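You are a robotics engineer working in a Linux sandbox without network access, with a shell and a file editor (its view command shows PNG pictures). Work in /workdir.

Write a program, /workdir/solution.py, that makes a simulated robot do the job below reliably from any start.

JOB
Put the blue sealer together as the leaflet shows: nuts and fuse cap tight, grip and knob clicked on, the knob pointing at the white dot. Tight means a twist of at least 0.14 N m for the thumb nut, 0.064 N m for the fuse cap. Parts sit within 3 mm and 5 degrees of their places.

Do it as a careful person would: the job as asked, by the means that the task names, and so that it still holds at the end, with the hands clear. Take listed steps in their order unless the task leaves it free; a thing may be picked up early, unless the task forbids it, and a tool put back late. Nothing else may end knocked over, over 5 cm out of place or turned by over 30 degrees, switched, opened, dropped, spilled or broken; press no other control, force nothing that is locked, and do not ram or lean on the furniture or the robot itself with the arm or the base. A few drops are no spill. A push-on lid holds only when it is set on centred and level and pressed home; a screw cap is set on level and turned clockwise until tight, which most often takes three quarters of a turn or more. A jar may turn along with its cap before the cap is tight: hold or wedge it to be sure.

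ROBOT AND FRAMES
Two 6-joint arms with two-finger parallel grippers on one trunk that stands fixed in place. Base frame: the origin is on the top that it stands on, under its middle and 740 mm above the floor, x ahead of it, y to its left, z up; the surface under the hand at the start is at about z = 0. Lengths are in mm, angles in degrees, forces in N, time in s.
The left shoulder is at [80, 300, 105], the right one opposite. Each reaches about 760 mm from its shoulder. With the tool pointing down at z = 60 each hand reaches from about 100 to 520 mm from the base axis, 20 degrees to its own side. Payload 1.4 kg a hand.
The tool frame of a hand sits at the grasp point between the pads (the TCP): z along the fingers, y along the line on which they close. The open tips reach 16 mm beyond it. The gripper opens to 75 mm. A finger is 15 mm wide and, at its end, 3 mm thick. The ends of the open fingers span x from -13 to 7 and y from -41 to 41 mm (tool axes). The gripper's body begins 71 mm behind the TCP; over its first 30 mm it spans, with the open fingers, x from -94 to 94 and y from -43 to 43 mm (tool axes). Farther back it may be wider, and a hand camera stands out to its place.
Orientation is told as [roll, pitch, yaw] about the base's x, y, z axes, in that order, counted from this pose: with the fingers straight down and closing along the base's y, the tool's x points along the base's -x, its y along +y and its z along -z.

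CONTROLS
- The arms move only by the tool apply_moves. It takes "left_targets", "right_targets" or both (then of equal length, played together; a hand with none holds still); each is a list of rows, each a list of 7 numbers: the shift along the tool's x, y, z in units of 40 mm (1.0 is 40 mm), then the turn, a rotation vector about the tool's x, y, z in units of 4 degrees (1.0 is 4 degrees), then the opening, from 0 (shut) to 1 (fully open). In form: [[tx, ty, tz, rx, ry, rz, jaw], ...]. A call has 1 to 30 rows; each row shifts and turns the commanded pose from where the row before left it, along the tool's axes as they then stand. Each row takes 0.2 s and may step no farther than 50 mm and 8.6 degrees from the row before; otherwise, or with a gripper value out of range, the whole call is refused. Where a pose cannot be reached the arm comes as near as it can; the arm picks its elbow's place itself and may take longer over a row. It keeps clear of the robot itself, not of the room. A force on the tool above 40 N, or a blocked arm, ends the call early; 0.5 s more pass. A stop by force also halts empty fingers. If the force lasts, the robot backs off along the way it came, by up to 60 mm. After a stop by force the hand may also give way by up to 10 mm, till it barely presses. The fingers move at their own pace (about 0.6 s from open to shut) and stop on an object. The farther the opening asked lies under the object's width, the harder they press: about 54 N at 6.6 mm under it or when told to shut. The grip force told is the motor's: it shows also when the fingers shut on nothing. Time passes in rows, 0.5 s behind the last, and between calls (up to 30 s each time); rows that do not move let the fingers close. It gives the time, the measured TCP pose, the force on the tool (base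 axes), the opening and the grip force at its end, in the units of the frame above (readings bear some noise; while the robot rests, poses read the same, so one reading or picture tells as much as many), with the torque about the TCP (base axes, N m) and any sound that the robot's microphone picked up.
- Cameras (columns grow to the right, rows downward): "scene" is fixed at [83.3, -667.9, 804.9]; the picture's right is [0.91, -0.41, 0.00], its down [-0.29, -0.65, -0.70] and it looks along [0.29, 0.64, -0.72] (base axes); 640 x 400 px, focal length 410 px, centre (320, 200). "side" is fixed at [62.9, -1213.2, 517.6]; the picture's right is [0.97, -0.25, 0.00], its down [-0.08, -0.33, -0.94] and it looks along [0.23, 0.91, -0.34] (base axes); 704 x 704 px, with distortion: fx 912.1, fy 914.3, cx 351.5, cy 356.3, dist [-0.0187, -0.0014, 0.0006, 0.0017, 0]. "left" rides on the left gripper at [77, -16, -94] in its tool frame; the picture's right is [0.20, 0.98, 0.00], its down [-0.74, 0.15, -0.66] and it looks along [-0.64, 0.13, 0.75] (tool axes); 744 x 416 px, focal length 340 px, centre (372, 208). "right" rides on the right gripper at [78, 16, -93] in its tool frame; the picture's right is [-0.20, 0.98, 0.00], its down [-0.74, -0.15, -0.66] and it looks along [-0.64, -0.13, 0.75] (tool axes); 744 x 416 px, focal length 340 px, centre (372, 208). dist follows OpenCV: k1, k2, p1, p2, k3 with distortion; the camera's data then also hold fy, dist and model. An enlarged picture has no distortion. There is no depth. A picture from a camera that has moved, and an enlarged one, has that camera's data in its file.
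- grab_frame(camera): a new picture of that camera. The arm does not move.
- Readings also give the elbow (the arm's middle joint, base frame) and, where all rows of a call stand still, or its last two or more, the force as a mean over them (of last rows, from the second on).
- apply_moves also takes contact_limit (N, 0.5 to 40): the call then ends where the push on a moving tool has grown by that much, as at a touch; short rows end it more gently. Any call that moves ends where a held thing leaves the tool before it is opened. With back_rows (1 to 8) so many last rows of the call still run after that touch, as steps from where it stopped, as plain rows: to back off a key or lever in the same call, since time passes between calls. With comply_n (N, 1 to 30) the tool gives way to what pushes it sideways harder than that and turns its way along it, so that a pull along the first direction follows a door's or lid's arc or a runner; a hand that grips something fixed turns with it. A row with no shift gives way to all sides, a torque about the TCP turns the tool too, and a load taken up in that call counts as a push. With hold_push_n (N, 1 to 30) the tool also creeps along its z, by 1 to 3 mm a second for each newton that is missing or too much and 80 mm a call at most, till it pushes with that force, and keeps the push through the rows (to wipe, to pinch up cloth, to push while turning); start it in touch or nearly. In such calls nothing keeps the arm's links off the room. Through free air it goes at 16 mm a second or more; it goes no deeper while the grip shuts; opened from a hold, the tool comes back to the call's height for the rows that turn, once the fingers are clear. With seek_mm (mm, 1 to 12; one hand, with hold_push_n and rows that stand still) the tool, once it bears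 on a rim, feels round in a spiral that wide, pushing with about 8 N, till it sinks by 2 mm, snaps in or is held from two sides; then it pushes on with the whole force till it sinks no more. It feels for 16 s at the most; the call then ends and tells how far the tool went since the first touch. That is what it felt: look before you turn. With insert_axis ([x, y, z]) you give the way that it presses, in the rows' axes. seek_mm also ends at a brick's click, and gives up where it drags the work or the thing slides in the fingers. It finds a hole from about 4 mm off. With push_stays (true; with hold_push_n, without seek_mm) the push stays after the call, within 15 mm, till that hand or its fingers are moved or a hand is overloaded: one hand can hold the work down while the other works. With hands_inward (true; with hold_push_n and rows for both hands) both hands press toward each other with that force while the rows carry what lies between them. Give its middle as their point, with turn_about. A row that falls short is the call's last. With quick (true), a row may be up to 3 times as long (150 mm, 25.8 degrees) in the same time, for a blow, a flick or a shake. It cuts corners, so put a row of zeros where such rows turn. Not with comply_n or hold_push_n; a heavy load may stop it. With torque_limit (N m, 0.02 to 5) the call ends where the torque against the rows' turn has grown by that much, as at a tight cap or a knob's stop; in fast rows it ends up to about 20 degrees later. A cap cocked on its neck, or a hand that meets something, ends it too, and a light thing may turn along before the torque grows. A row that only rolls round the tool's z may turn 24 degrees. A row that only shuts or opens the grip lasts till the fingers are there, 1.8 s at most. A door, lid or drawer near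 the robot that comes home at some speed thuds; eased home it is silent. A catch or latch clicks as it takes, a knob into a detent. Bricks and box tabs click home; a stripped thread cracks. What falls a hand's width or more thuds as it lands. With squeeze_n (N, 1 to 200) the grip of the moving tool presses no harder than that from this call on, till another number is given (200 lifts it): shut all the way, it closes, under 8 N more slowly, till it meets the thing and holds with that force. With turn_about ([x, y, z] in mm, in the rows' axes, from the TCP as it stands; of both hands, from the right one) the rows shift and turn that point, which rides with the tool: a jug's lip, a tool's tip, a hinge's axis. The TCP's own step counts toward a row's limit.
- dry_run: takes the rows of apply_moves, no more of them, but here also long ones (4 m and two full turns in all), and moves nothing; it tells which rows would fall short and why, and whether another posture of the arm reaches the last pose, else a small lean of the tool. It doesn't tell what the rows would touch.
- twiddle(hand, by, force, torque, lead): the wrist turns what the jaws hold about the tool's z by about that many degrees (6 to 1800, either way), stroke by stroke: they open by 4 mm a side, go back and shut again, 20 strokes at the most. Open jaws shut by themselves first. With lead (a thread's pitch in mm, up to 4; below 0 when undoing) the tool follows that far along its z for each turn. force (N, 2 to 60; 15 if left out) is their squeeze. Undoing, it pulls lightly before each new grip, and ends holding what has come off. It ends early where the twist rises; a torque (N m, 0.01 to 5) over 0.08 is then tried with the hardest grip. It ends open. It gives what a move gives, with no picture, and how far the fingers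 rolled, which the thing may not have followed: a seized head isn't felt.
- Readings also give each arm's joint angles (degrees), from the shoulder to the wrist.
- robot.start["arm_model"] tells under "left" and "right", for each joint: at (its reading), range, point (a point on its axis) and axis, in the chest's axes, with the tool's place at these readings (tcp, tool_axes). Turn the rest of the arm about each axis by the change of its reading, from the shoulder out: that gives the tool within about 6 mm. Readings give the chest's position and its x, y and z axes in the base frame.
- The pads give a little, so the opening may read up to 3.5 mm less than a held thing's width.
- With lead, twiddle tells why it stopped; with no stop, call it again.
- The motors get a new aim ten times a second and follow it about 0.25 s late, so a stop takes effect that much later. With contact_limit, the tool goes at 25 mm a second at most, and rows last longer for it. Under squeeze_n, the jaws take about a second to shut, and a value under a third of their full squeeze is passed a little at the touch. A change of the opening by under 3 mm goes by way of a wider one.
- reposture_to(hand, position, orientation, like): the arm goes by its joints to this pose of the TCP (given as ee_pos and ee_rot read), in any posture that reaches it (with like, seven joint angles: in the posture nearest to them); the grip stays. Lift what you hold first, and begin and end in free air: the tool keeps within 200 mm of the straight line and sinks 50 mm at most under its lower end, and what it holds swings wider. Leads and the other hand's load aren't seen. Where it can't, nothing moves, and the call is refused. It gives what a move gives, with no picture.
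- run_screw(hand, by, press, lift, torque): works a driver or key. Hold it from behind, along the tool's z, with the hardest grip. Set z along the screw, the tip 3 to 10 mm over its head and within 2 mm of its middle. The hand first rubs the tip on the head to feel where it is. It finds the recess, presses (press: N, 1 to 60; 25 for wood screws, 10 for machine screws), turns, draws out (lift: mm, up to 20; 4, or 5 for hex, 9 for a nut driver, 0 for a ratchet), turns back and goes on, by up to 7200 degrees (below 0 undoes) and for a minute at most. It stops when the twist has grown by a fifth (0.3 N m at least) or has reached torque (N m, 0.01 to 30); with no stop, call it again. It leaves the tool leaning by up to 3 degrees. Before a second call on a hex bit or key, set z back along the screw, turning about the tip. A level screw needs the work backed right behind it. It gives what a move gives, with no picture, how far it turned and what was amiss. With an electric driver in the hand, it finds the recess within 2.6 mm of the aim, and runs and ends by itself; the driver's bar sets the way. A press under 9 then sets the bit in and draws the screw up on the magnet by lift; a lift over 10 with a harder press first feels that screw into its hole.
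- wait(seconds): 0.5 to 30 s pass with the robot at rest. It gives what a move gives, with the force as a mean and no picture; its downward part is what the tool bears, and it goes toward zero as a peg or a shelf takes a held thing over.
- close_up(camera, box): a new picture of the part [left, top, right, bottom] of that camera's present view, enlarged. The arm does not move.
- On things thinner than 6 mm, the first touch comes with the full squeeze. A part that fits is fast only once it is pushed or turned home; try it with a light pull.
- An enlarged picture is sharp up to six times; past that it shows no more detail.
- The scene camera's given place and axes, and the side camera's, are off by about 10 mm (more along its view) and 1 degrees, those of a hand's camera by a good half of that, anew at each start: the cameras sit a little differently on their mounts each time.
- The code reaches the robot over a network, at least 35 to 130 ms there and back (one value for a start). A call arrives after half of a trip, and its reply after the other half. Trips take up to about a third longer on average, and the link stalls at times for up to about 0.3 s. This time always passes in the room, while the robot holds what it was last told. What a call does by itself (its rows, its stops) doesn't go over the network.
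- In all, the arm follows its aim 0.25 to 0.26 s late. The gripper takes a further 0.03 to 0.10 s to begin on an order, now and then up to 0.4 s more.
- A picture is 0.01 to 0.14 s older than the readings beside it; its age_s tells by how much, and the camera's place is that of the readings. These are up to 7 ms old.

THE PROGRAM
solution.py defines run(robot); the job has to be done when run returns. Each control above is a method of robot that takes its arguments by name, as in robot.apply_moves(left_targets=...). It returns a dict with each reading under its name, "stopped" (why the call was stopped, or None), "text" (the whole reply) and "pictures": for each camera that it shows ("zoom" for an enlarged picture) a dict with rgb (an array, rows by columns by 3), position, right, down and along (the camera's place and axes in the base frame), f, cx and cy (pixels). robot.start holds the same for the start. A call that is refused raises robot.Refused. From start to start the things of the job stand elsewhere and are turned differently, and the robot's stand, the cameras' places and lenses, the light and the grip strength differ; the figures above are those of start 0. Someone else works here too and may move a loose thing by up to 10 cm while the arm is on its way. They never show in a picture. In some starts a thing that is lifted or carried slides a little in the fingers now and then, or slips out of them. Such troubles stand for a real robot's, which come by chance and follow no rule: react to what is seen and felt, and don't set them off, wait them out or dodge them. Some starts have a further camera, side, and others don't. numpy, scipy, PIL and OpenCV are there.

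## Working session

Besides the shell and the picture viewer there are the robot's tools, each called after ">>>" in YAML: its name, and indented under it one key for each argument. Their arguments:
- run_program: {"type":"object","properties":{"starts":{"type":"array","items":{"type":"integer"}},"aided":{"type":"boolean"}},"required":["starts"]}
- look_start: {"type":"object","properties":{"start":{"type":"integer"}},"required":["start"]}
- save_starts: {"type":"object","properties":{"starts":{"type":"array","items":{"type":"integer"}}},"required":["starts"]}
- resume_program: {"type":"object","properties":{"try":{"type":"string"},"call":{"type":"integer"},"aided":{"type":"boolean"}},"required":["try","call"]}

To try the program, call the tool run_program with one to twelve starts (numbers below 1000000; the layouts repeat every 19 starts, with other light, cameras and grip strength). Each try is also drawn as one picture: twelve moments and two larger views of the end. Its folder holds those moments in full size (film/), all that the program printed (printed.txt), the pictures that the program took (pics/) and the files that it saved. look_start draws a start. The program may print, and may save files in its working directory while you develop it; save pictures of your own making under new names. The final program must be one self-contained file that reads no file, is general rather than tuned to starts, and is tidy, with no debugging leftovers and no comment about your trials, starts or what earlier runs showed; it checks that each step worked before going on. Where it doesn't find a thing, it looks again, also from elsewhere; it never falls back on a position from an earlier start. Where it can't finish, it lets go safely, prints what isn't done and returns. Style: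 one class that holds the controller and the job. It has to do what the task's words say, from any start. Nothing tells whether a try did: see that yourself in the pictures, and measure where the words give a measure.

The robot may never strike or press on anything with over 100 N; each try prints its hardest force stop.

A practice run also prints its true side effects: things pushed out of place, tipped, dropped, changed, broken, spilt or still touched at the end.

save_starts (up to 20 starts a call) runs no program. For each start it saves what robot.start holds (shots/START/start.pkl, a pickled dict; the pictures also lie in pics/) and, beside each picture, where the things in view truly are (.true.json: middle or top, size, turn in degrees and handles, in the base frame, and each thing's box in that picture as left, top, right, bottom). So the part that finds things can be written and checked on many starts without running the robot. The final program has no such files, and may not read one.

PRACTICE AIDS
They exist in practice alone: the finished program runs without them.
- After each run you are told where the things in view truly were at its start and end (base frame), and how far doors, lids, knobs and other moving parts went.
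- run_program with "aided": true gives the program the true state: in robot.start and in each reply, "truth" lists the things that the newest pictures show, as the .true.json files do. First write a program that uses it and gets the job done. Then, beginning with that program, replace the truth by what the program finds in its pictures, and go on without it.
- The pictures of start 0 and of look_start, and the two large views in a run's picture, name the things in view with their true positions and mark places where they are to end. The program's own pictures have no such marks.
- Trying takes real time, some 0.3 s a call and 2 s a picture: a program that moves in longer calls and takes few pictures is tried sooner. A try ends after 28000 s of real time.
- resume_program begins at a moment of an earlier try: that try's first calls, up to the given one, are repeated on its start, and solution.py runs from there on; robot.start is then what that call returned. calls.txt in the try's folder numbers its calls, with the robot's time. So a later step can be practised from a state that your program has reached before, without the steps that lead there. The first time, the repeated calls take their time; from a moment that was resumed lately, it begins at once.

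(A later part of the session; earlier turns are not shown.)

```bash
cd /workdir/src; head -c 29000 d_job.py
```

```text
# ---------------------------------------------------------------- the job

FULL_OPENING = 75.0
ROW_MM, ROW_DEGREES = 42.0, 7.5
SAFE_HEIGHT = 65.0  # above whatever may lie unseen on the table
PARKED = np.array([0, -45, 15, -10, 0, 0.0])
FRICTION = np.array([0.25, 0.52, 0.46, 0.37, 0.35, 0.34])  # how far each joint trails its command
RUN_UP = np.array([0.75, 0.9, 0.9, -0.9, -0.8, 0.8])  # the way from just above a posture into it


class Setback(Exception):
    """A step did not work out and has to be tried anew."""


@dataclass(eq=False)
class Part:
    """A part that is not yet in its place: where it lies, or how it is held, or where it was lost."""
    kind: SimpleNamespace
    pose: np.ndarray = None
    in_hand: np.ndarray = None
    grasp: int = None
    lost_at: np.ndarray = None
    fallen: bool = False
    clicked: bool = False

    def middle(self):
        return self.lost_at if self.pose is None else apply(self.pose, self.kind.middle)[0]

    def lose(self):
        self.lost_at, self.pose, self.in_hand, self.fallen = self.middle(), None, None, True

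    def caught_at(self, opening):
        width = self.kind.widths[self.grasp]
        return opening > max(width - 4.5, 1)


class SealerAssembly:
    """Drives both arms through the assembly."""

    def __init__(self, robot):
        self.robot, self.reply = robot, robot.start
        self.random = np.random.default_rng(1)
        self.aim = {hand: read_tool(self.reply, hand) for hand in SIDES}
        self.jaw = dict.fromkeys(SIDES, FULL_OPENING)
        self.roots, self.offsets = dict(ROOTS), {hand: np.zeros(6) for hand in SIDES}
        self.sag, self.arrivals = {hand: np.zeros(6) for hand in SIDES}, dict.fromkeys(SIDES, 0)
        self.mount = {hand: self.told_mount(hand) for hand in SIDES}
        self.grey = {hand: np.median(hue_of(LOGS[robot.start["pictures"][hand]["rgb"]]), (0, 1)) for hand in SIDES}
        self.load = dict.fromkeys(SIDES)
        self.base, self.base_lost, self.sealer, self.fixtures = None, False, list(BASE), []
        self.parts = [Part(kind) for kind, _ in STEPS]
        self.first_mount, self.survey_views, self.setbacks = None, [], 0
        self.mistakes, self.refused = [], {hand: [] for hand in SIDES}
        self.limits = np.array([(-200, -390, 90), (570, 390, 800)], float)

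    def note(self, *words):
        pass

    # -------- state

    def told_mount(self, hand):
        picture = self.robot.start["pictures"][hand]
        camera = shift(*picture["position"])
        camera[:3, :3] = Rotation.from_matrix(np.transpose([picture[k] for k in ("right", "down", "along")])).as_matrix()
        return inverse(self.aim[hand]) @ camera

    def joints(self, hand):
        return read_joints(self.reply, hand) + self.offsets[hand]

    def tool(self, hand):
        return tool_at(self.roots[hand], self.joints(hand))

    def opening(self, hand):
        return self.reply[hand + "_grip_width"]

    def call(self, control, **arguments):
        try:
            reply = getattr(self.robot, control)(**arguments)
        except self.robot.Refused as refusal:
            raise Setback(f"{control} was refused: {refusal}") from refusal
        if "left_ee_pos" in reply:
            self.reply = reply
        return reply

    def check_loads(self):
        """Takes note of a load that has clicked home or slipped out of the fingers."""
        for hand, part in self.load.items():
            if part is not None and not part.caught_at(self.opening(hand)):
                part.pose, self.load[hand] = self.tool(hand) @ part.in_hand, None
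                part.lose()
                raise Setback(f"the {part.kind.name} slipped out of the {hand} hand")
            if part is not None and part.kind.clicks:
                part.clicked |= "snap" in str(self.reply.get("heard"))

    # -------- what is in the way

    def things(self, without=()):
        """The bodies and pose of everything that stands in the room."""
        loose = [(part.kind.bodies, part.pose) for part in self.parts if part.pose is not None and part not in without]
        bench = [] if self.base is None else [(self.sealer, self.base), (NEXT_PLACE, shift(470, self.base[1, 3] - 440) @ LEANING)]
        return [(STAND, SAME)] + self.fixtures + loose + bench

    def gaps(self, middles, radii, without=(), floor=True):
        """How far balls stay from the things, the walls and the table; beyond 30 mm, only roughly."""
        gaps = np.minimum(middles - self.limits[0], self.limits[1] - middles)[..., :2 + floor].min(-1) - radii
        radii = np.broadcast_to(radii, gaps.shape)
        for bodies, pose in self.things(without):
            corners = corners_of(bodies)
            near = length(middles - apply(pose, corners.mean(0))) - radii < length(corners - corners.mean(0)).max() + 30
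            gaps[near] = np.minimum(gaps[near], distance_to(bodies, apply(inverse(pose), middles[near])) - radii[near])
        return gaps

    def clearance(self, hand, joints, opening, load=(), without=(), other=None, aloof=0):
        """How far the arm, in each of the given postures, stays from everything. The robot itself keeps it well
        away from its trunk and shoulders, and it is to stay `aloof` from the other arm."""
        joints, rival = np.atleast_2d(joints), OTHER[hand]
        middles, radii = arm_balls(hand, self.roots[hand], joints, opening, load)
        upper_arm, wrist, body = len(LINK_BALLS[1]), sum(map(len, LINK_BALLS.values())), len(radii) - len(load)
        gaps = self.gaps(middles[:, upper_arm:], radii[upper_arm:], without).min(1)
        gaps = np.minimum(gaps, (distance_to(STAND, middles[:, upper_arm:body]) - radii[upper_arm:body]).min(1) - 26)
        for i in range(upper_arm + 4):
            gaps = np.minimum(gaps, (length(middles[:, wrist:] - middles[:, i:i + 1]) - radii[wrist:] - radii[i]).min(1) - 18 * (i < upper_arm))
        others = arm_balls(rival, self.roots[rival], self.joints(rival) if other is None else other, self.opening(rival),
                           () if self.load[rival] in without else self.load_balls(rival))
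        return np.minimum(gaps, apart(middles, radii, *others) - aloof)

    def height(self, hand, joints, load=()):
        """How far above the table a hand and its load stay."""
        middles, radii = arm_balls(hand, self.roots[hand], joints, self.jaw[hand], load)
        return (middles[..., Z] - radii).min(-1)

    def leeway(self, hand, joints):
        """How many degrees a posture keeps from the ends of the joints' travel."""
        read = joints - self.offsets[hand]
        return np.minimum(np.minimum(read - LOWEST, HIGHEST - read).min(-1), joints[..., 2] - LOWEST[2])

    def load_balls(self, hand):
        part = self.load[hand]
        return () if part is None else np.c_[apply(part.in_hand, part.kind.balls[:, :3]), part.kind.balls[:, 3]]

    # -------- moving

    def play(self, hand, poses, **options):
        """Commands the tool through poses (as the robot reads them), in rows as long as may be."""
        path, stretch = [self.aim[hand]], 3 if options.get("quick") else 1
        for pose in poses:
            step = step_between(path[-1], pose)
            count = int(max(length(step[:3]) / (ROW_MM + 6), length(step[3:]) / (ROW_DEGREES + 0.8)) / stretch) + 1
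            path += list(path[-1] @ nudge(np.outer(np.arange(1, count + 1) / count, step)))
        for first in range(0, len(path) - 1, 30):
            some = np.array(path[first:first + 31])
            rows = np.c_[step_between(some[:-1], some[1:]) / [40, 40, 40, 4, 4, 4], np.full(len(some) - 1, self.jaw[hand] / FULL_OPENING)]
            reply = self.call("apply_moves", **{hand + "_targets": rows.tolist()}, **options)
            short = any("out of reach" in key for key in reply)
            self.aim[hand] = read_tool(reply, hand) if reply["stopped"] or short else some[-1]
            self.check_loads()
            if short and length(step_between(self.aim[hand], path[-1])) > 15:
                self.refused[hand] += [self.joints(hand), joints_for(ROOTS[hand], path[-1]) + self.offsets[hand]]
                return "out of reach"
            if reply["stopped"] and "left the tool" in reply["stopped"] and self.load[hand] is None:
                return self.play(hand, path[-1:], **options)
            if reply["stopped"]:
                return reply["stopped"]
        return None

    def route(self, hand, goal):
        """Postures that lead to the goal, on a low arch or by way of another, as clear of things as its ends allow."""
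        start, load, root = self.joints(hand), self.load_balls(hand), self.roots[hand]
        opening = max(self.opening(hand), self.jaw[hand])
        ends = self.clearance(hand, np.array([start, goal]), opening, load)
        margin = np.minimum(ends[0] - 2 + np.arange(33), ends[1] - 2 + np.arange(33)[::-1])
        leeway = np.linspace(*self.leeway(hand, np.array([start, goal])), 33).clip(None, 3) - 0.5
        arch = shift(z=np.outer([0, 15, 30, 50, 75, 110], np.interp(np.arange(33), [0, 6, 26, 32], [0, 1, 1, 0])))
        arches = joints_for(root, arch @ tool_at(root, np.linspace(start, goal, 33)))
        wildness = np.linspace(0, 1, 300)[:, None] ** 0.75
        vias = (start + goal) / 2 + wildness * (self.random.normal(size=(300, 6)) * [30, 45, 45, 40, 30, 30] - [0, 25, 5, -10, 0, 0])
        vias = vias.clip(LOWEST + 8, HIGHEST - 8)
        floor = np.linspace(*self.height(hand, np.array([start, goal]), load), 33).clip(None, SAFE_HEIGHT) - 3

        def paths(needed):
            yield from arches[(abs(np.diff(arches, axis=1)).max((1, 2)) < 20) & (self.random.random(6) > self.setbacks / 10)]
            for via in vias[self.clearance(hand, vias, opening, load) >= needed[16]]:
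                yield np.vstack([np.linspace(start, via, 17)[:-1], np.linspace(via, goal, 17)])

        for needed in (np.minimum(margin, 15), np.minimum(margin, 6)):
            for path in paths(needed):
                if (self.leeway(hand, path) >= leeway).all() and (self.height(hand, path, load) >= floor).all() and all(
                        (self.clearance(hand, path[some], opening, load) >= needed[some]).all() for some in (np.s_[4::4], np.s_[1:])):
                    return path
        raise Setback("there is no free way")

    def go(self, hand, goal):
        """Moves through free air to a posture."""
        path = self.route(hand, goal)
        fine = np.vstack([np.linspace(a, b, 6)[1:] for a, b in zip(path, path[1:])])
        poses = tool_at(ROOTS[hand], fine - self.offsets[hand])
        steps = step_between(poses[:-1], poses[1:])
        effort = np.cumsum(np.maximum(length(steps[:, :3]) / ROW_MM, length(steps[:, 3:]) / ROW_DEGREES))
        marks = np.searchsorted(effort, np.linspace(0, effort[-1], int(effort[-1]) + 2)[1:-1])
        stopped = self.play(hand, [*poses[marks + 1], poses[-1]])
        self.sag[hand], self.arrivals[hand] = np.zeros(6), 0
        if stopped:
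            raise Setback(f"the {hand} arm was stopped: {stopped}")

    def posture(self, hand, tool):
        """The posture for a pose of the tool, which is leaned outward if it has to be to get there."""
        x, y, _ = place_of(inverse(self.roots[hand]) @ tool)
        radial = shift(*place_of(tool)) @ turn(Z, np.degrees(np.arctan2(y, x)))
        joints = joints_for(self.roots[hand], radial @ turn(Y, -np.arange(0, 40, 0.5)) @ inverse(radial) @ tool)
        within = self.leeway(hand, joints) > 1.5
        if not within.any():
            raise Setback("a pose is out of reach")
        return joints[within.argmax()]

    def lead(self, hand, postures, **options):
        """Leads the arm through postures, each joint aimed ahead by as much as sag and friction hold it back.
        Tells why it was stopped, if it was."""
        aims, trailing, heading = [], self.joints(hand), np.zeros(6)
        for posture in postures:
            moved = abs(posture - trailing) > 0.08
            heading, trailing = np.where(moved, np.sign(posture - trailing), heading), np.where(moved, posture, trailing)
            aims.append(posture + self.sag[hand] + FRICTION * heading - self.offsets[hand])
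        return self.play(hand, tool_at(ROOTS[hand], np.clip(aims, LOWEST, HIGHEST)), **options)

    def steer(self, hand, postures, **options):
        stopped = self.lead(hand, postures, **options)
        if stopped:
            raise Setback(f"the {hand} arm was stopped: {stopped}")

    def glide(self, hand, *tools, pace=4.0):
        """Moves the tool on straight lines through poses, by `pace` mm or degrees a row."""
        path = [self.tool(hand)]
        for tool in tools:
            step = step_between(path[-1], tool)
            count = int(max(length(step[:3]), length(step[3:])) / pace) + 1
            path += list(path[-1] @ nudge(np.outer(np.arange(1, count + 1) / count, step)))
        self.steer(hand, [self.posture(hand, tool) for tool in path[1:]])

    def arrive(self, hand, tool, within, points=((0, 0, 0),)):
        """Brings the tool to a pose near by, so that some points of it come within a distance of their places.
        The joints stick and have backlash, so they always come up to their angles from the same side."""
        goal = self.posture(hand, tool)
        places = apply(tool_at(self.roots[hand], goal), points)
        for attempt in range(6):
            self.steer(hand, goal - np.outer([1, 1, 2 / 3, 1 / 3, 0], RUN_UP))
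            self.arrivals[hand] += 1
            self.sag[hand] += (goal - self.joints(hand)) / min(self.arrivals[hand], 3)
            miss = length((apply(self.tool(hand), points) - places) * [1, 1, 0.5]).max()
            self.note("arrive", attempt, miss, self.sag[hand].copy())
            if miss < within * (1 + attempt / 8):
                break

    def grip(self, hand, opening, **options):
        self.jaw[hand] = min(opening, FULL_OPENING)
        self.play(hand, [self.aim[hand]], **options)

    # -------- looking

    def blockers(self, hand, tool, opening):
        """What may block the sight of a hand's camera: its own fingers first, then the arms."""
        other = links(self.roots[OTHER[hand]], self.joints(OTHER[hand]))
        own = links(self.roots[hand], joints_for(self.roots[hand], tool))
        return ([(hand_bodies(opening), tool, 1.0), (LINK_BODIES[1], own[1], 0), (hand_bodies(self.opening(OTHER[hand])), other[6], 2.0)]
                + [(bodies, other[link], 0) for link, bodies in LINK_BODIES.items()])

    def look(self, hand, at=None):
        """A new picture from a hand's camera, enlarged round the given points."""
        camera = self.tool(hand) @ self.mount[hand]
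        if at is None:
            picture = self.call("grab_frame", camera=hand)["pictures"][hand]
        else:
            whole = make_view(self.robot.start["pictures"][hand], camera)
            pixels = project(whole, at).clip(0, whole.size)
            half = whole.size / 2 * np.clip((np.ptp(pixels, axis=0) / whole.size).max(), 0.25, 1)
            middle = ((pixels.min(0) + pixels.max(0)) / 2).clip(half, whole.size - half)
            picture = self.call("close_up", camera=hand, box=[round(x) for x in (*middle - half, *middle + half)])["pictures"]["zoom"]
        view = make_view(picture, camera, self.blockers(hand, self.tool(hand), self.opening(hand)), self.grey[hand])
        view.hand, view.read = hand, read_joints(self.reply, hand)
        return view

    def park(self, hand):
        if abs(self.joints(hand) - PARKED).max() > 8:
            self.go(hand, PARKED)

    def nearest(self, place):
        return min(SIDES, key=lambda hand: abs(length(place - place_of(self.roots[hand])) - 280))

    def vantage(self, hand, points, distance, worth=None, unlike=(), crossing=()):
        """A posture from which a hand's camera sees the points well, from above or `crossing` some directions,
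        and how well it sees each. Postures far from those in `unlike` are preferred."""
        across = len(crossing) > 0
        count = 5000 if across else 2500
        worth = np.ones(len(points)) if worth is None else worth
        lens = make_view(self.robot.start["pictures"][hand], self.mount[hand], [(hand_bodies(self.jaw[hand]), SAME, 4.0)])
        pixels = grid(np.arange(4, lens.size[0], 8), np.arange(4, lens.size[1], 8))
        rays = np.c_[(pixels - lens.centre) / lens.focal, np.ones(len(pixels))]
        free = np.pad(in_sight(lens, apply(lens.camera, 400 * rays)).reshape(lens.size // 8), 1)
        aims = points[self.random.choice(len(points), count, p=worth / worth.sum())]
        azimuth = np.degrees(np.arctan2(aims[:, 1] - 300 * SIDES[hand], aims[:, 0] - 60))
        pitch, lean, roll, right, down, far = self.random.uniform(
            (-60, -45 - 20 * across, -112, -0.5, -0.5, distance[0]), (15, 45 + 20 * across, 112, 0.5, -0.1, distance[1]), (count, 6)).T
        tools = turn(Z, azimuth) @ turn(Y, pitch) @ turn(X, lean) @ turn(Z, roll) @ DOWN
        sights = unit(np.c_[right, down, np.ones(count)]) * far[:, None]
        tools = shift(*(aims - apply(tools @ lens.camera, sights[:, None])[:, 0]).T) @ tools
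        joints = joints_for(self.roots[hand], tools)
        reached = (self.leeway(hand, joints) > 7) & (tools[:, Z, 3] > SAFE_HEIGHT + 25)
        joints, cameras = joints[reached], tools[reached] @ lens.camera
        local = apply(inverse(cameras), points)
        u, v = np.moveaxis(((local[..., :2] / local[..., 2:].clip(1) * lens.focal + lens.centre) // 8 + 1).clip(0, np.array(free.shape) - 1).astype(int), -1, 0)
        steep = (cameras[:, None, 2, 3] - points[:, 2]) / length(local)
        angle = (steep - 0.4) / 0.4
        if across:
            angle = (1 - (unit(place_of(cameras)[:, None] - points) @ np.transpose(crossing)) ** 2).prod(-1)
            angle *= np.interp(steep, [0.15, 0.35, 0.6, 0.9], [0, 1, 1, 0.5])
        quality = free[u, v] * angle.clip(0, 1) * (np.mean(distance) / length(local)).clip(0, 1) ** (2 - across)
        liking = 1 - abs(joints - self.joints(hand)).max(1) / 900
        if len(unlike):
            liking = np.min([length((joints - other) * [1, 1, 1, 1, 1, 0.5]).clip(0, 70) for other in unlike], 0)
        ranked = np.argsort(-(quality @ worth) * liking)[:700]
        ranked = ranked[self.clearance(hand, joints[ranked], self.jaw[hand], self.load_balls(hand), aloof=30) > 18][:40 if across else 10]
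        if not len(ranked):
            raise Setback("there is no place to look from")
        arms = self.blockers(hand, self.tool(hand), self.jaw[hand])[2:] + [(*thing, 0) for thing in self.things(self.parts)]
        for i in ranked:
            lens.camera = cameras[i]
            lens.blockers = arms + [(LINK_BODIES[1], links(self.roots[hand], joints[i])[1], 0)]
            quality[i] *= in_sight(lens, points + UP)
        best = max(ranked, key=lambda i: quality[i] @ worth * liking[i])
        return joints[best], quality[best]

    # -------- calibration

    def calibrate_mount(self, hand):
        """Finds where a hand's camera sits from the way it sees the fingers."""
        fingers = hand_bodies(self.opening(hand))
        tips = [(x, y, z) for x, z in ((0, 28), (0, -25)) for y in (-52, 52)]
        views = [self.look(hand), self.look(hand, apply(self.tool(hand), tips))]
        for view in views:
            view.camera, view.blockers = self.mount[hand], []
        shifts = grid(*[np.arange(-18, 18.1, 1.5)] * 3, [0], [0], [0])
        tool, score = fit(views, fingers, SAME, (6, 6, 6, 0.35, 0.35, 0.35), 10, search(views[:1], fingers, SAME, shifts, 2.5)[0])
        if score < 0.4:
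            raise Setback("the fingers were not made out")
        self.mount[hand] = inverse(tool) @ self.mount[hand]

    def locate_base(self, view):
        """The base's pose in a picture, wherever it stands, or None."""
        slack = (40, 40, 40, 6, 6, 6)

        def merit(pose):
            return likeness(view, self.sealer, pose) * (abs(pose[2, 3] - BASE_HEIGHT) < 45 and pose[2, 2] > 0.98)

        if self.base is not None:
            pose = fit([view], self.sealer, self.base, slack, 8)[0]
            if merit(pose) > 0.5:
                return pose
        blueness = LOGS[cv2.blur(view.rgb, (7, 7))] @ TINTS["blue"]
        blue = cv2.morphologyEx(np.uint8(blueness - np.median(blueness) > 0.5), cv2.MORPH_CLOSE, np.ones((11, 11)))
        thickness = cv2.distanceTransform(blue, cv2.DIST_L2, 3)
        middle = on_level(view, np.array(np.unravel_index(thickness.argmax(), thickness.shape)[::-1]), 35)
        pixel = view.focal / length(middle - place_of(view.camera))
        guesses = shift(*middle[:2], BASE_HEIGHT) @ turn(Z, np.arange(0, 360, 7.5)) @ shift(-15, 30)
        coarse = [search([view], BASE[:2], guess, steps_round(guess, view, spaced(64, 8), spaced(30, 30), along=spaced(104, 8)), 5 * pixel, 60)
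                  for guess in guesses]
        found = []
        for guess, _ in sorted(coarse, key=lambda result: -result[1])[:6]:
            for bodies, size in ((BASE[:2], 4), (self.sealer, 3), (self.sealer, 1.5)):
                steps = steps_round(guess, view, spaced(2 * size, size), spaced(6 * size, 3 * size), spaced(size, size), spaced(size, size / 2))
                guess = search([view], bodies, guess, steps, 0.8 * size * pixel)[0]
            found.append(fit([view], self.sealer, guess, slack, 10)[0])
        pose = max(found, key=merit)
        self.note("base", merit(pose))
        return pose if merit(pose) > 0.45 else None

    def calibrate_arms(self, poses, sightings, views):
        """Finds the errors of the arms, and the poses of things on the table, that explain the sightings best.
        A sighting is a view, the number of a thing, some points of it and the pose in which the camera saw it."""
        spread = np.r_[1, 1, 1, 3, 2, 3, 0.5, 0.3, 0.5, 0.35, 0.35, 0.35, 15, 6, 4, 0.7, 0.7, 0.01]
        hands, reads, things, marks, seen = map(np.array, zip(*[
            (view.hand, view.read, thing, mark, apply(pose, mark)[0]) for view, thing, points, pose in sightings for mark in points]))
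        first = {hand: read_joints(self.robot.start, hand) for hand in SIDES}

        def adopt(values):
            for hand, (offsets, mount, root) in zip(SIDES, (values[:36].reshape(2, 18) * spread).reshape(2, 3, 6)):
                self.offsets[hand], self.mount[hand] = offsets, nudge(mount) @ self.first_mount[hand]
                self.roots[hand] = ROOTS[hand] @ nudge(root)
            x, y, yaw = values[36:].reshape(-1, 3).T * 50
            return shift(*(place_of(poses) + np.c_[x, y, 0 * x]).T) @ turn(Z, yaw) @ shift(*-place_of(poses).T) @ poses

        def misfit(values):
            points, misfits = apply(adopt(values)[things], marks[:, None]), [values]
            for hand in SIDES:
                mine = hands == hand
                tools = tool_at(self.roots[hand], np.vstack([first[hand], reads[mine]]) + self.offsets[hand])
                expected = apply(inverse(tools[1:] @ self.mount[hand]), points[mine])[:, 0]
                misfits += [(place_of(tools[0]) - self.robot.start[hand + "_ee_pos"]) / 4,
                            ((unit(expected) - unit(seen[mine])) * length(seen[mine])[:, None]).ravel()]
            return np.concatenate(misfits)

        solution = least_squares(misfit, np.zeros(36 + 3 * len(poses)), loss="soft_l1", f_scale=2, max_nfev=25)
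        poses = adopt(solution.x)
        self.note("misfit", len(sightings), np.sqrt(np.mean(solution.fun[len(solution.x):] ** 2)), np.median(abs(solution.fun[len(solution.x):])))
        for view in views:
            tool = tool_at(self.roots[view.hand], view.read + self.offsets[view.hand])
            view.camera, view.blockers[0] = tool @ self.mount[view.hand], (hand_bodies(FULL_OPENING), tool, 1.5)
        return poses

    def calibrate(self):
        """Finds the base and looks at it from several postures of each arm."""
        for hand in SIDES:
            self.play(hand, [shift(z=25) @ self.aim[hand]])
            self.park(hand)
            self.calibrate_mount(hand)
        self.first_mount, sightings, views = dict(self.mount), [], self.survey_views
        table = grid(np.arange(250, 500, 40), np.arange(-300, 420, 40), [BASE_HEIGHT])
        unseen = np.ones(len(table))
        for hand in SIDES:
            tried = []
            while sum(view.hand == hand for view, *_ in sightings) < 4:
                if len(tried) > 12:
                    raise Setback("the base was not found")
                if self.base is None:
                    joints, quality = self.vantage(hand, table, (300, 450), unseen)
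                    unseen *= 1 - 0.7 * quality
                else:
                    joints, _ = self.vantage(hand, apply(self.base, BASE_TOP), (180, 400), unlike=tried)
                tried.append(joints)
                self.go(hand, joints)
                views.append(self.look(hand))
                pose = self.locate_base(views[-1])
                if pose is not None:
                    sightings.append((views[-1], 0, marks_of(BASE), inverse(views[-1].camera) @ pose))
                    self.base, = self.calibrate_arms(levelled(pose, BASE_HEIGHT)[None], sightings, views)
            self.park(hand)

    def relocate_base(self):
        """Looks for the base anew, for it may have been moved."""
        hand = self.nearest(place_of(self.base))
        self.park(OTHER[hand])
        self.go(hand, self.vantage(hand, apply(self.base, BASE_TOP), (280, 420))[0])
        pose = self.locate_base(self.look(hand))
        if pose is None:
            raise Setback("the base was not found")
        self.base, self.base_lost = levelled(pose, BASE_HEIGHT), False

    def recalibrate(self, views):
        """Calibrates the arms anew, with all things that have been found as landmarks."""
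        parts = [part for part in self.parts if part.pose is not None and part.kind.name not in (PIN.name, FUSE.name)]
        things = [(BASE, self.base), *self.fixtures, *((part.kind.bodies, part.pose) for part in parts)]
        sightings = []
        for number, ((bodies, pose), part) in enumerate(zip(things, [None] * (len(things) - len(parts)) + parts)):
            slack = (10, 10, 10, 2, 2, 2) if part is None else (5, 5, 1, 0.3, 0.3, 2)
            for view in best_views(self.screened(views, [part], bodies), bodies, pose, 16 if part is None else 5):
                guess = search([view], bodies, pose, steps_round(pose, view, spaced(9, 1.5)), 1.3)[0]
                guess = fit([view], bodies, guess, slack, 5)[0]
                if likeness(view, bodies, guess) > 0.5:
                    sightings.append((view, number, marks_of(bodies), inverse(view.camera) @ guess))
        self.base, *poses = self.calibrate_arms(np.array([pose for _, pose in things]), sightings, views)
        self.fixtures = [(bodies, poses.pop(0)) for bodies, _ in self.fixtures]
        for part in parts:
            part.pose = poses.pop(0)
```

```bash
cd /workdir/src; cat e_find.py f_plan.py
```

```text
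    # -------- finding things

    def screened(self, views, without=(), model=None):
        """The views, with all known things but some counted as blocking the sight."""
        things = [(bodies[bodies is BOARD:2], pose, 2.0) for bodies, pose in self.things(without) if bodies[0] is not (model or [None])[0]]
        return [altered(view, blockers=view.blockers + things) for view in views]

    def find_leaflet(self, views):
        found = []
        for y in (-100, 0, 100):
            foot = shift(self.base[0, 3] + 110, self.base[1, 3] + y)
            x, y, yaw = grid(spaced(96, 12), spaced(60, 12), spaced(9, 3)).T
            steps = step_between(foot @ LEANING, shift(x, y) @ foot @ turn(Z, yaw) @ LEANING)
            found.append(search(views, LEAFLET[:1], foot @ LEANING, steps, 6))
        pose, score = fit(views, LEAFLET[:1], max(found, key=lambda result: result[1])[0], (9, 9, 3, 0.2, 0.2, 3), 14)
        return pose if score > 0.45 else None

    def find_wall(self, views):
        """How far to the left the table ends at the wall, or None."""
        first = self.base[1, 3] + 200
        flats = flattened(views, ((60, 660), (first, first + 400)), 0, 2)
        lines = -sum(edge_field(logs, TINTS["any"], 1) * share for logs, share in flats).real.mean(1)
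        return first + 2 * np.argmax(lines > 0.9 * lines.max()) if lines.max() > 0.25 else None

    def spot(self, views, bodies, rest, period, area):
        """The poses and scores of what looks like a model that rests on the table, the best first."""
        radius = length(corners_of(bodies)[:, :2]).max()
        guesses = [guess for guess, _ in scan(views, bodies, rest, area, period, 6 if radius > 90 else 30)]
        if period == 360 and radius > 90:
            guesses += [guess @ turn(Z, 180) for guess in guesses]
        yaws = spaced(300 / radius * (radius > 30), 150 / radius)
        x, y, yaw = grid(spaced(7.5, 1.5), spaced(7.5, 1.5), yaws).T
        steps = step_between(rest, shift(x, y) @ turn(Z, yaw) @ rest)

        def mean(sightings):
            scores = sorted(score for score, _, _ in sightings)[-2:]
            return np.mean(scores) * (0.8 + 0.1 * len(scores)) if scores else 0

        def sighting(view, guess):
            guess = pointed(view, guess) if bodies is KNOB.bodies and guess[Z, Z] > 0.9 else guess
            pose = fit([view], bodies, guess, (3, 3, 0.3, 0.3, 0.3, 4), 3, axes=SAME)[0]
            return likeness(view, bodies, pose), pose, view

        found = [[(*search([view], bodies, guess, steps, 1.1)[::-1], view) for view in best_views(views, bodies, guess, 3)] for guess in guesses]
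        found = [[sighting(view, guess) for _, guess, view in sightings] for sightings in sorted(found, key=mean)[-12:] if sightings]
        return [(max(sightings, key=lambda seen: seen[0])[1], mean(sightings)) for sightings in sorted(found, key=mean)[::-1]]

    @property
    def board(self):
        return next((pose for bodies, pose in self.fixtures if bodies is BOARD), None)

    def work_area(self):
        return np.array([(15, self.limits[1, 0] - 20), (self.base[1, 3] - 480, self.limits[1, 1])])

    def doubts(self, kind, pose):
        """How often a close look has shown no such part at this place."""
        return sum(other is kind and length(apply(pose, kind.middle)[0] - place) < 15 for other, place in self.mistakes)

    def find_parts(self, views, kinds, area, least):
        """Looks through pictures for the parts whose places are not known."""
        for kind in kinds:
            missing = [part for part in self.parts if part.kind is kind and part.pose is None and part.in_hand is None]
            if not missing:
                continue
            seen, fallen = self.screened(views), any(part.fallen for part in missing)
            levels = [(0, area)]
            if self.board is not None and (fallen or kind in (PIN, ELEMENT)):
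                levels.append((14 if kind is ELEMENT else 8, np.transpose(extent(BOARD, self.board))[:2]))
            if fallen:
                levels += [(level, np.transpose(extent(BASE, self.base))[:2] + [-margin, margin])
                           for level, margin in [(BASE_HEIGHT, 15), (BASE_HEIGHT + 14, 15)] + [(BASE_HEIGHT / 2, 70)] * kind.long]
            found = [result for rest in kind.rests[:None if fallen else 1] for level, where in levels
                     for result in self.spot(seen, kind.bodies, shift(z=level) @ rest, kind.period if abs(rest[Z, Z]) > 0.9 else 360, where)]
            found = [(pose, score - 0.15 * self.doubts(kind, pose)) for pose, score in found]
            for pose, score in sorted(found, key=lambda result: -result[1]):
                room = self.gaps(apply(pose, kind.balls[[0, -1] if kind is ELEMENT else slice(None), :3]), 0, floor=False).min()
                self.note(kind.name, place_of(pose), score, room, pose[Z, :3])
                if missing and room > (-3 if fallen else 2) and score > least:
                    missing.pop().pose = pose

    def look_round(self, hand, cells, unseen):
        """Takes a picture of those cells of the table that have been seen least."""
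        self.park(OTHER[hand])
        self.go(hand, self.vantage(hand, cells, (260, 400), unseen + 1e-6)[0])
        return self.look(hand)

    def coverage(self, views, cells):
        """For each cell of the table, how much is left to be seen of it (1: all)."""
        unseen = 1.0 * (self.gaps(cells + 25 * UP, 0, self.parts, floor=False) > 0)
        for view in self.screened(views, self.parts):
            sight = place_of(view.camera) - cells
            seen = np.min([in_sight(view, cells + corner) for corner in grid([-15, 15], [-15, 15], [12])], 0)
            unseen *= 1 - 0.8 * seen * ((unit(sight)[:, 2] - 0.4) / 0.4).clip(0, 1) * (400 / length(sight)).clip(0, 1) ** 2
        return unseen

    def sweep(self, views, area, count):
        """Adds pictures of a part of the table, about `count` with each hand."""
        cells = grid(*(np.arange(low + 20, high - 10, 25) for low, high in area), [0])
        cells[(self.gaps(cells + 25 * UP, 0, self.parts, floor=False) < 0) & (length(cells - place_of(self.base)) < 185), Z] = BASE_HEIGHT
        for hand in sorted(SIDES, key=lambda hand: abs(self.joints(hand) - PARKED).max() < 8):
            mine = cells[:, 1] * SIDES[hand] > -60
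            for _ in range(round(2 * count * mine.mean())):
                views.append(self.look_round(hand, cells[mine], self.coverage(views, cells[mine]) ** 2))

    def survey(self):
        """Finds the leaflet, the wall, the board and the parts."""
        views, self.fixtures = self.survey_views, []
        self.limits[:, 1] = -600, max(self.limits[1, 1], self.base[1, 3] + 300)
        for _ in range(4):
            leaflet, wall = self.find_leaflet(self.screened(views)), self.find_wall(self.screened(views))
            if leaflet is not None and wall is not None:
                break
            self.sweep(views, self.work_area() + [(0, 0), (300, 150)], 1)
        else:
            raise Setback("the leaflet or the wall was not found")
        self.fixtures.append((LEAFLET, leaflet))
        self.limits[1, :2] = leaflet[0, 3] + 200, wall
        self.sweep(views, self.work_area(), 4)
        for least in (0.6, 0.5, 0.4):
            boards = [] if self.board is not None else self.spot(self.screened(views), BOARD, SAME, 360, self.work_area())
            if boards and boards[0][1] > 0.45:
                self.fixtures.append((BOARD, boards[0][0]))
            self.find_parts(views, (LEVER, BAR, ELEMENT, GRIP, NUT, COVER, STRIP, KNOB, CAP, PIN), self.work_area(), least)
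            self.recalibrate(views)
            if self.board is not None:
                next(part for part in self.parts if part.kind is FUSE).pose = self.board @ shift(-60, -30, 8)
            if all(part.pose is not None for part in self.parts):
                break
            self.sweep(views, self.work_area(), 2)
        self.limits[0, Z] = 0

    def refind(self, view, part, reach):
        """The pose of a part that lies within `reach` of where it was, and how well the picture shows it."""
        kind, pose = part.kind, part.pose
        view, = self.screened([view], [part])
        pixel = fineness(view, pose)
        for size in (reach / 6, reach / 18):
            shifts, turns = grid(spaced(6.1 * size, size), spaced(6.1 * size, size), [0]), np.outer(spaced(4.1 * size * kind.long, size), UP)
            pose = jostled([view], kind, pose, 0.6 * size * pixel, shifts, turns)[0]
        pose = pointed(view, pose) if kind is KNOB and pose[Z, Z] > 0.9 else pose
        pose = fit([view], kind.bodies, pose, (3, 3, 0.3, 0.4, 0.4, 4), max(4, 1.2 * pixel), axes=SAME)[0]
        return pose, likeness(view, kind.bodies, pose)

    def examine(self, part, hand):
        """Has a close look at a part from above, to make sure of it and of how it lies."""
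        kind = part.kind
        points = apply(part.pose, grid(*np.linspace(kind.low - 6, kind.high + 6, 3).T))
        framed = points + (25 if part.fallen else 12) * unit(points - points.mean(0))
        self.park(OTHER[hand])
        self.jaw[hand] = FULL_OPENING
        self.go(hand, self.vantage(hand, points, (190, 270))[0])
        views = [self.look(hand, framed)]
        if part.fallen:
            self.go(hand, self.vantage(hand, points, (190, 300), crossing=[unit(place_of(views[0].camera) - part.middle())])[0])
            views.append(self.look(hand, framed))
            self.note("guess", kind.name, part.pose, [v.n for v in views], self.base)
            found = [identify(self.screened(views, [part]), kind, part.pose)]
        else:
            found = [self.refind(views[0], part, 12)]
            if kind is LEVER:
                part.pose = part.pose @ turn(Z, 180)
                found.append(self.refind(views[0], part, 12))
        part.pose, score = max(found, key=lambda result: result[1])
        self.note("examined", kind.name, [result[1] for result in found], [v.n for v in views], part.pose, part.middle(), part.pose[Z, :3])
        if score < 0.35 - 0.05 * self.doubts(kind, part.pose) and (kind is not FUSE or part.fallen or self.setbacks > 1):
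            self.mistakes.append((kind, part.middle()))
            part.lose()
        return part.pose is not None

    def locate(self, kind):
        """The loose parts of a kind. One that is missing is looked for where it was lost and, if need be, everywhere."""
        parts, views = [part for part in self.parts if part.kind is kind], []
        for reach, least in ((130, 0.5), (160, 0.4), (250, 0.4), (900, 0.45), (900, 0.4), (900, 0.3)):
            places = [part.lost_at for part in parts if part.pose is None and part.lost_at is not None]
            if any(part.pose is not None for part in parts) and (reach > 250 or not places):
                break
            area = self.work_area()
            if places:
                area = (places[0][:2, None] + [-reach, reach]).clip(area[:, :1], area[:, 1:])
            self.jaw = dict.fromkeys(SIDES, FULL_OPENING)
            self.sweep(views, area, 1 + reach // 250)
            self.find_parts(views, [kind], area, least)
        if all(part.pose is None for part in parts):
            raise Setback(f"the {kind.name} was not found")
        return [part for part in parts if part.pose is not None]

    # -------- planning

    def toil(self, hand, tools, lift):
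        """How hard it is for a hand to be at each of some poses and to lift from there."""
        steep = -tools[..., 2, 2] > 0.57
        toil, tools = np.full(steep.shape, np.inf), tools[steep]
        joints = joints_for(self.roots[hand], tools)
        leeway = np.min([self.leeway(hand, joints), self.leeway(hand, joints_for(self.roots[hand], shift(*lift) @ tools))]
                        + [abs(joints - posture).max(1) - 8 for posture in self.refused[hand]], 0)
        tilt = np.degrees(np.arccos(-tools[:, 2, 2].clip(-1, 1)))
        toil[steep] = np.where(leeway > 4, (tilt / 25) ** 2 + (1 - leeway / 20).clip(0) ** 2 + (joints[:, 5] / 150) ** 2, np.inf)
        return toil

    def rate(self, hand, tools, extra, openings, lifts, part):
        """The costs of some poses of the tool, if the hand keeps clear of all but a part after each of the lifts.
        Only the most promising are worked out. After setbacks chance has a say, so that other ways are tried."""
        toil = self.toil(hand, tools, lifts[-1]) + extra + self.random.random(tools.shape[:-2]) * min(self.setbacks / 2, 2)
        costs, ranked = np.full(toil.shape, np.inf), np.argsort(toil, axis=None)[:np.isfinite(toil).sum()]
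        for first in range(0, len(ranked), 400):
            some = np.unravel_index(ranked[first:first + 400], toil.shape)
            clear = np.min([self.clearance(hand, joints_for(self.roots[hand], shift(*lift) @ tools[some]),
                                           np.broadcast_to(openings, toil.shape)[some], (), [part], PARKED) for lift in lifts], 0)
            costs[some] = toil[some] + np.where(clear > 0.3, 2 / clear.clip(1), np.inf)
            if np.isfinite(costs).sum() > 100:
                break
        return costs

    def options(self, hand, part, pose, lifts, room, extra=0.0):
        """For each grasp, the cost at the best of a part's like poses, with `room` beside the part, and that pose."""
        kind = part.kind
        poses = pose @ kind.turns
        costs = self.rate(hand, poses[:, None] @ kind.grasps, kind.awkward / 2 + extra, kind.widths + 2 * room, lifts, part)
        return costs.min(0), poses[costs.argmin(0)]

    def taking(self, hand, part, pose):
        return self.options(hand, part, pose, np.outer([0, 20], UP), 4)

    def fitting(self, hand, part, goal):
        """The options at a part's goal. The hand's camera has to see the base there, so it should not face away from it."""
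        kind, tools = part.kind, (goal @ part.kind.turns)[:, None] @ part.kind.grasps
        blind = ((tools[..., :3, X] * (BASE_TOP.mean(0) - place_of(tools))).sum(-1) / 90).clip(0)
        lifts = np.outer([kind.drop, kind.entry + 8], self.base[:3, :3] @ kind.way)
        return self.options(hand, part, self.base @ goal, lifts, 2, np.where(kind.rough, np.inf, blind))

    def resting_places(self, part, rest):
        """Poses on the table where a part may be set down, well clear of all else."""
        kind, middle = part.kind, 0.6 * self.base[1, 3]
        x, y, yaw = self.random.uniform((130, middle - 300, 0), (480, middle + 300, 360), (700, 3)).T
        poses = shift(x, y) @ turn(Z, yaw) @ rest
        gaps = self.gaps(apply(poses, kind.balls[:, :3]), kind.balls[:, 3], [part], floor=False).min(1)
        return poses[(gaps > 22) & (y > self.base[1, 3] - 330)][:200]

    def meeting(self, hand, part, grasp, other):
        """A low posture in which a hand holds a part by one grasp so that the other hand can take it by another."""
        kind, poses = part.kind, shift(*self.random.uniform((170, -220, 70), (450, 220, 240), (12000, 3)).T)
        poses[:, :3, :3] = Rotation.from_quat(self.random.normal(size=(len(poses), 4))).as_matrix()
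        postures = {who: np.array([joints_for(self.roots[who], poses @ tool @ shift(z=-back)) for back in (0, 55)])
                    for who, tool in ((hand, grasp), (OTHER[hand], other))}
        leeway = np.min([self.leeway(who, joints).min(0) for who, joints in postures.items()], 0)
        over_base = self.gaps(place_of(poses) * [1, 1, 0], 0, self.parts, floor=False) < 60
        load = np.c_[apply(inverse(grasp), kind.balls[:, :3]), kind.balls[:, 3]]
        for i in np.argsort(np.where(leeway > 10, poses[:, Z, 3] - 3 * leeway.clip(0, 25) + 50 * over_base, np.inf))[:min(60, (leeway > 10).sum())]:
            arms = [arm_balls(who, self.roots[who], joints[:1, i], kind.width + 10) for who, joints in postures.items()]
            if apart(*arms[0], arms[1][0][0], arms[1][1])[0] > -1 and all(
                    self.clearance(who, joints[:, i], FULL_OPENING, load if who == hand else (), [part], PARKED).min() > 18
                    for who, joints in postures.items()):
                return postures[hand][0, i]
        return None

    def handover(self, hand, part, costs, onward):
        """The best way for a hand to take a part and pass it to the other, given what each grasp costs either."""
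        kind, pairs = part.kind, []
        turned, second = grid(range(len(kind.turns)), np.flatnonzero(np.isfinite(onward))).astype(int).T
        others = kind.turns[turned] @ kind.grasps[second]
        middles, radii = hand_balls(OTHER[hand], kind.widths[second] + 12)
        for first in np.argsort(costs)[:min(16, np.isfinite(costs).sum())]:
            mine, sizes = hand_balls(hand, kind.widths[first] + 8)
            room = apart(apply(others, middles), radii, apply(kind.squared[first], mine), sizes)
            total = costs[first] + onward[second] + np.where(room > 0.5, 8 / room.clip(1), np.inf)
            pairs += [(total[i], first, i) for i in np.argsort(total)[:3] if np.isfinite(total[i])]
        for cost, first, i in sorted(pairs)[:12]:
            posture = self.meeting(hand, part, kind.squared[first], others[i])
            if posture is not None:
                return SimpleNamespace(cost=cost, grasp=first, posture=posture, turned=kind.turns[turned[i]], second=second[i])
        return None

    def plan(self, parts, goal):
        """Which of some like parts to take next, with which hand and grasp, and where to put it: at its goal or,
        where a new grasp does better, on the table or into the other hand. None if there is no way."""
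        kind, plans = parts[0].kind, []
        fits = {hand: self.fitting(hand, parts[0], goal) for hand in SIDES}
        takes = {(part, hand): self.taking(hand, part, part.pose) for part in parts for hand in SIDES}
        toppled = [part for part in parts if part.pose[Z, Z] < 0.7 and kind is not PIN]
        unsure = toppled if kind is KNOB else []

        def consider(puts, extra, final):
            for (part, hand), (costs, poses) in takes.items():
                total = costs + puts[hand][0] + (np.inf if final and part in unsure else extra)
                best = total.argmin()
                plans.append(SimpleNamespace(cost=total[best], part=part, hand=hand, grasp=best, start=poses[best],
                                             end=puts[hand][1][best], final=final, passing=None))

        def roughly(hand, costs):
            best = np.argsort(costs)[:40]
            tools = (places[:, None] @ kind.turns[::2 - kind.long])[:, :, None] @ kind.grasps[best]
            return (self.toil(hand, tools, 20 * UP) + costs[best]).min((1, 2))

        consider(fits, 0, True)
        if min(plan.cost for plan in plans) > 4 and kind is not FUSE:
            places = self.resting_places(parts[0], kind.rests[0])
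            there = np.min([roughly(hand, costs) for (_, hand), (costs, _) in takes.items()], 0)
            onward = np.min([roughly(hand, fits[hand][0]) for hand in SIDES], 0)
            for place in places[np.argsort(there + onward.clip(0, 20))[:5]]:
                puts = {hand: self.taking(hand, parts[0], place) for hand in SIDES}
                consider(puts, 1.5 + min(20, *((puts[hand][0] + fits[hand][0]).min() for hand in SIDES)), False)
        for (part, hand), (costs, poses) in takes.items():
            if min(plan.cost for plan in plans) > costs.min() + 9 and (part in toppled or kind is FUSE):
                onward, ends = fits[OTHER[hand]]
                spare = np.where(kind.rough | (kind is FUSE), np.inf, 6 + kind.awkward + 3 * (1 + kind.grasps[:, Z, Z]))
                passing = self.handover(hand, part, costs, spare if part in unsure else np.minimum(onward, spare))
                if passing is not None:
                    plans.append(SimpleNamespace(
                        cost=passing.cost + 6, part=part, hand=hand, grasp=passing.grasp, start=poses[passing.grasp], passing=passing,
                        end=ends[passing.second], final=np.isfinite(onward[passing.second]) and part not in unsure))
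        return min((plan for plan in plans if np.isfinite(plan.cost)), key=lambda plan: plan.cost, default=None)
```

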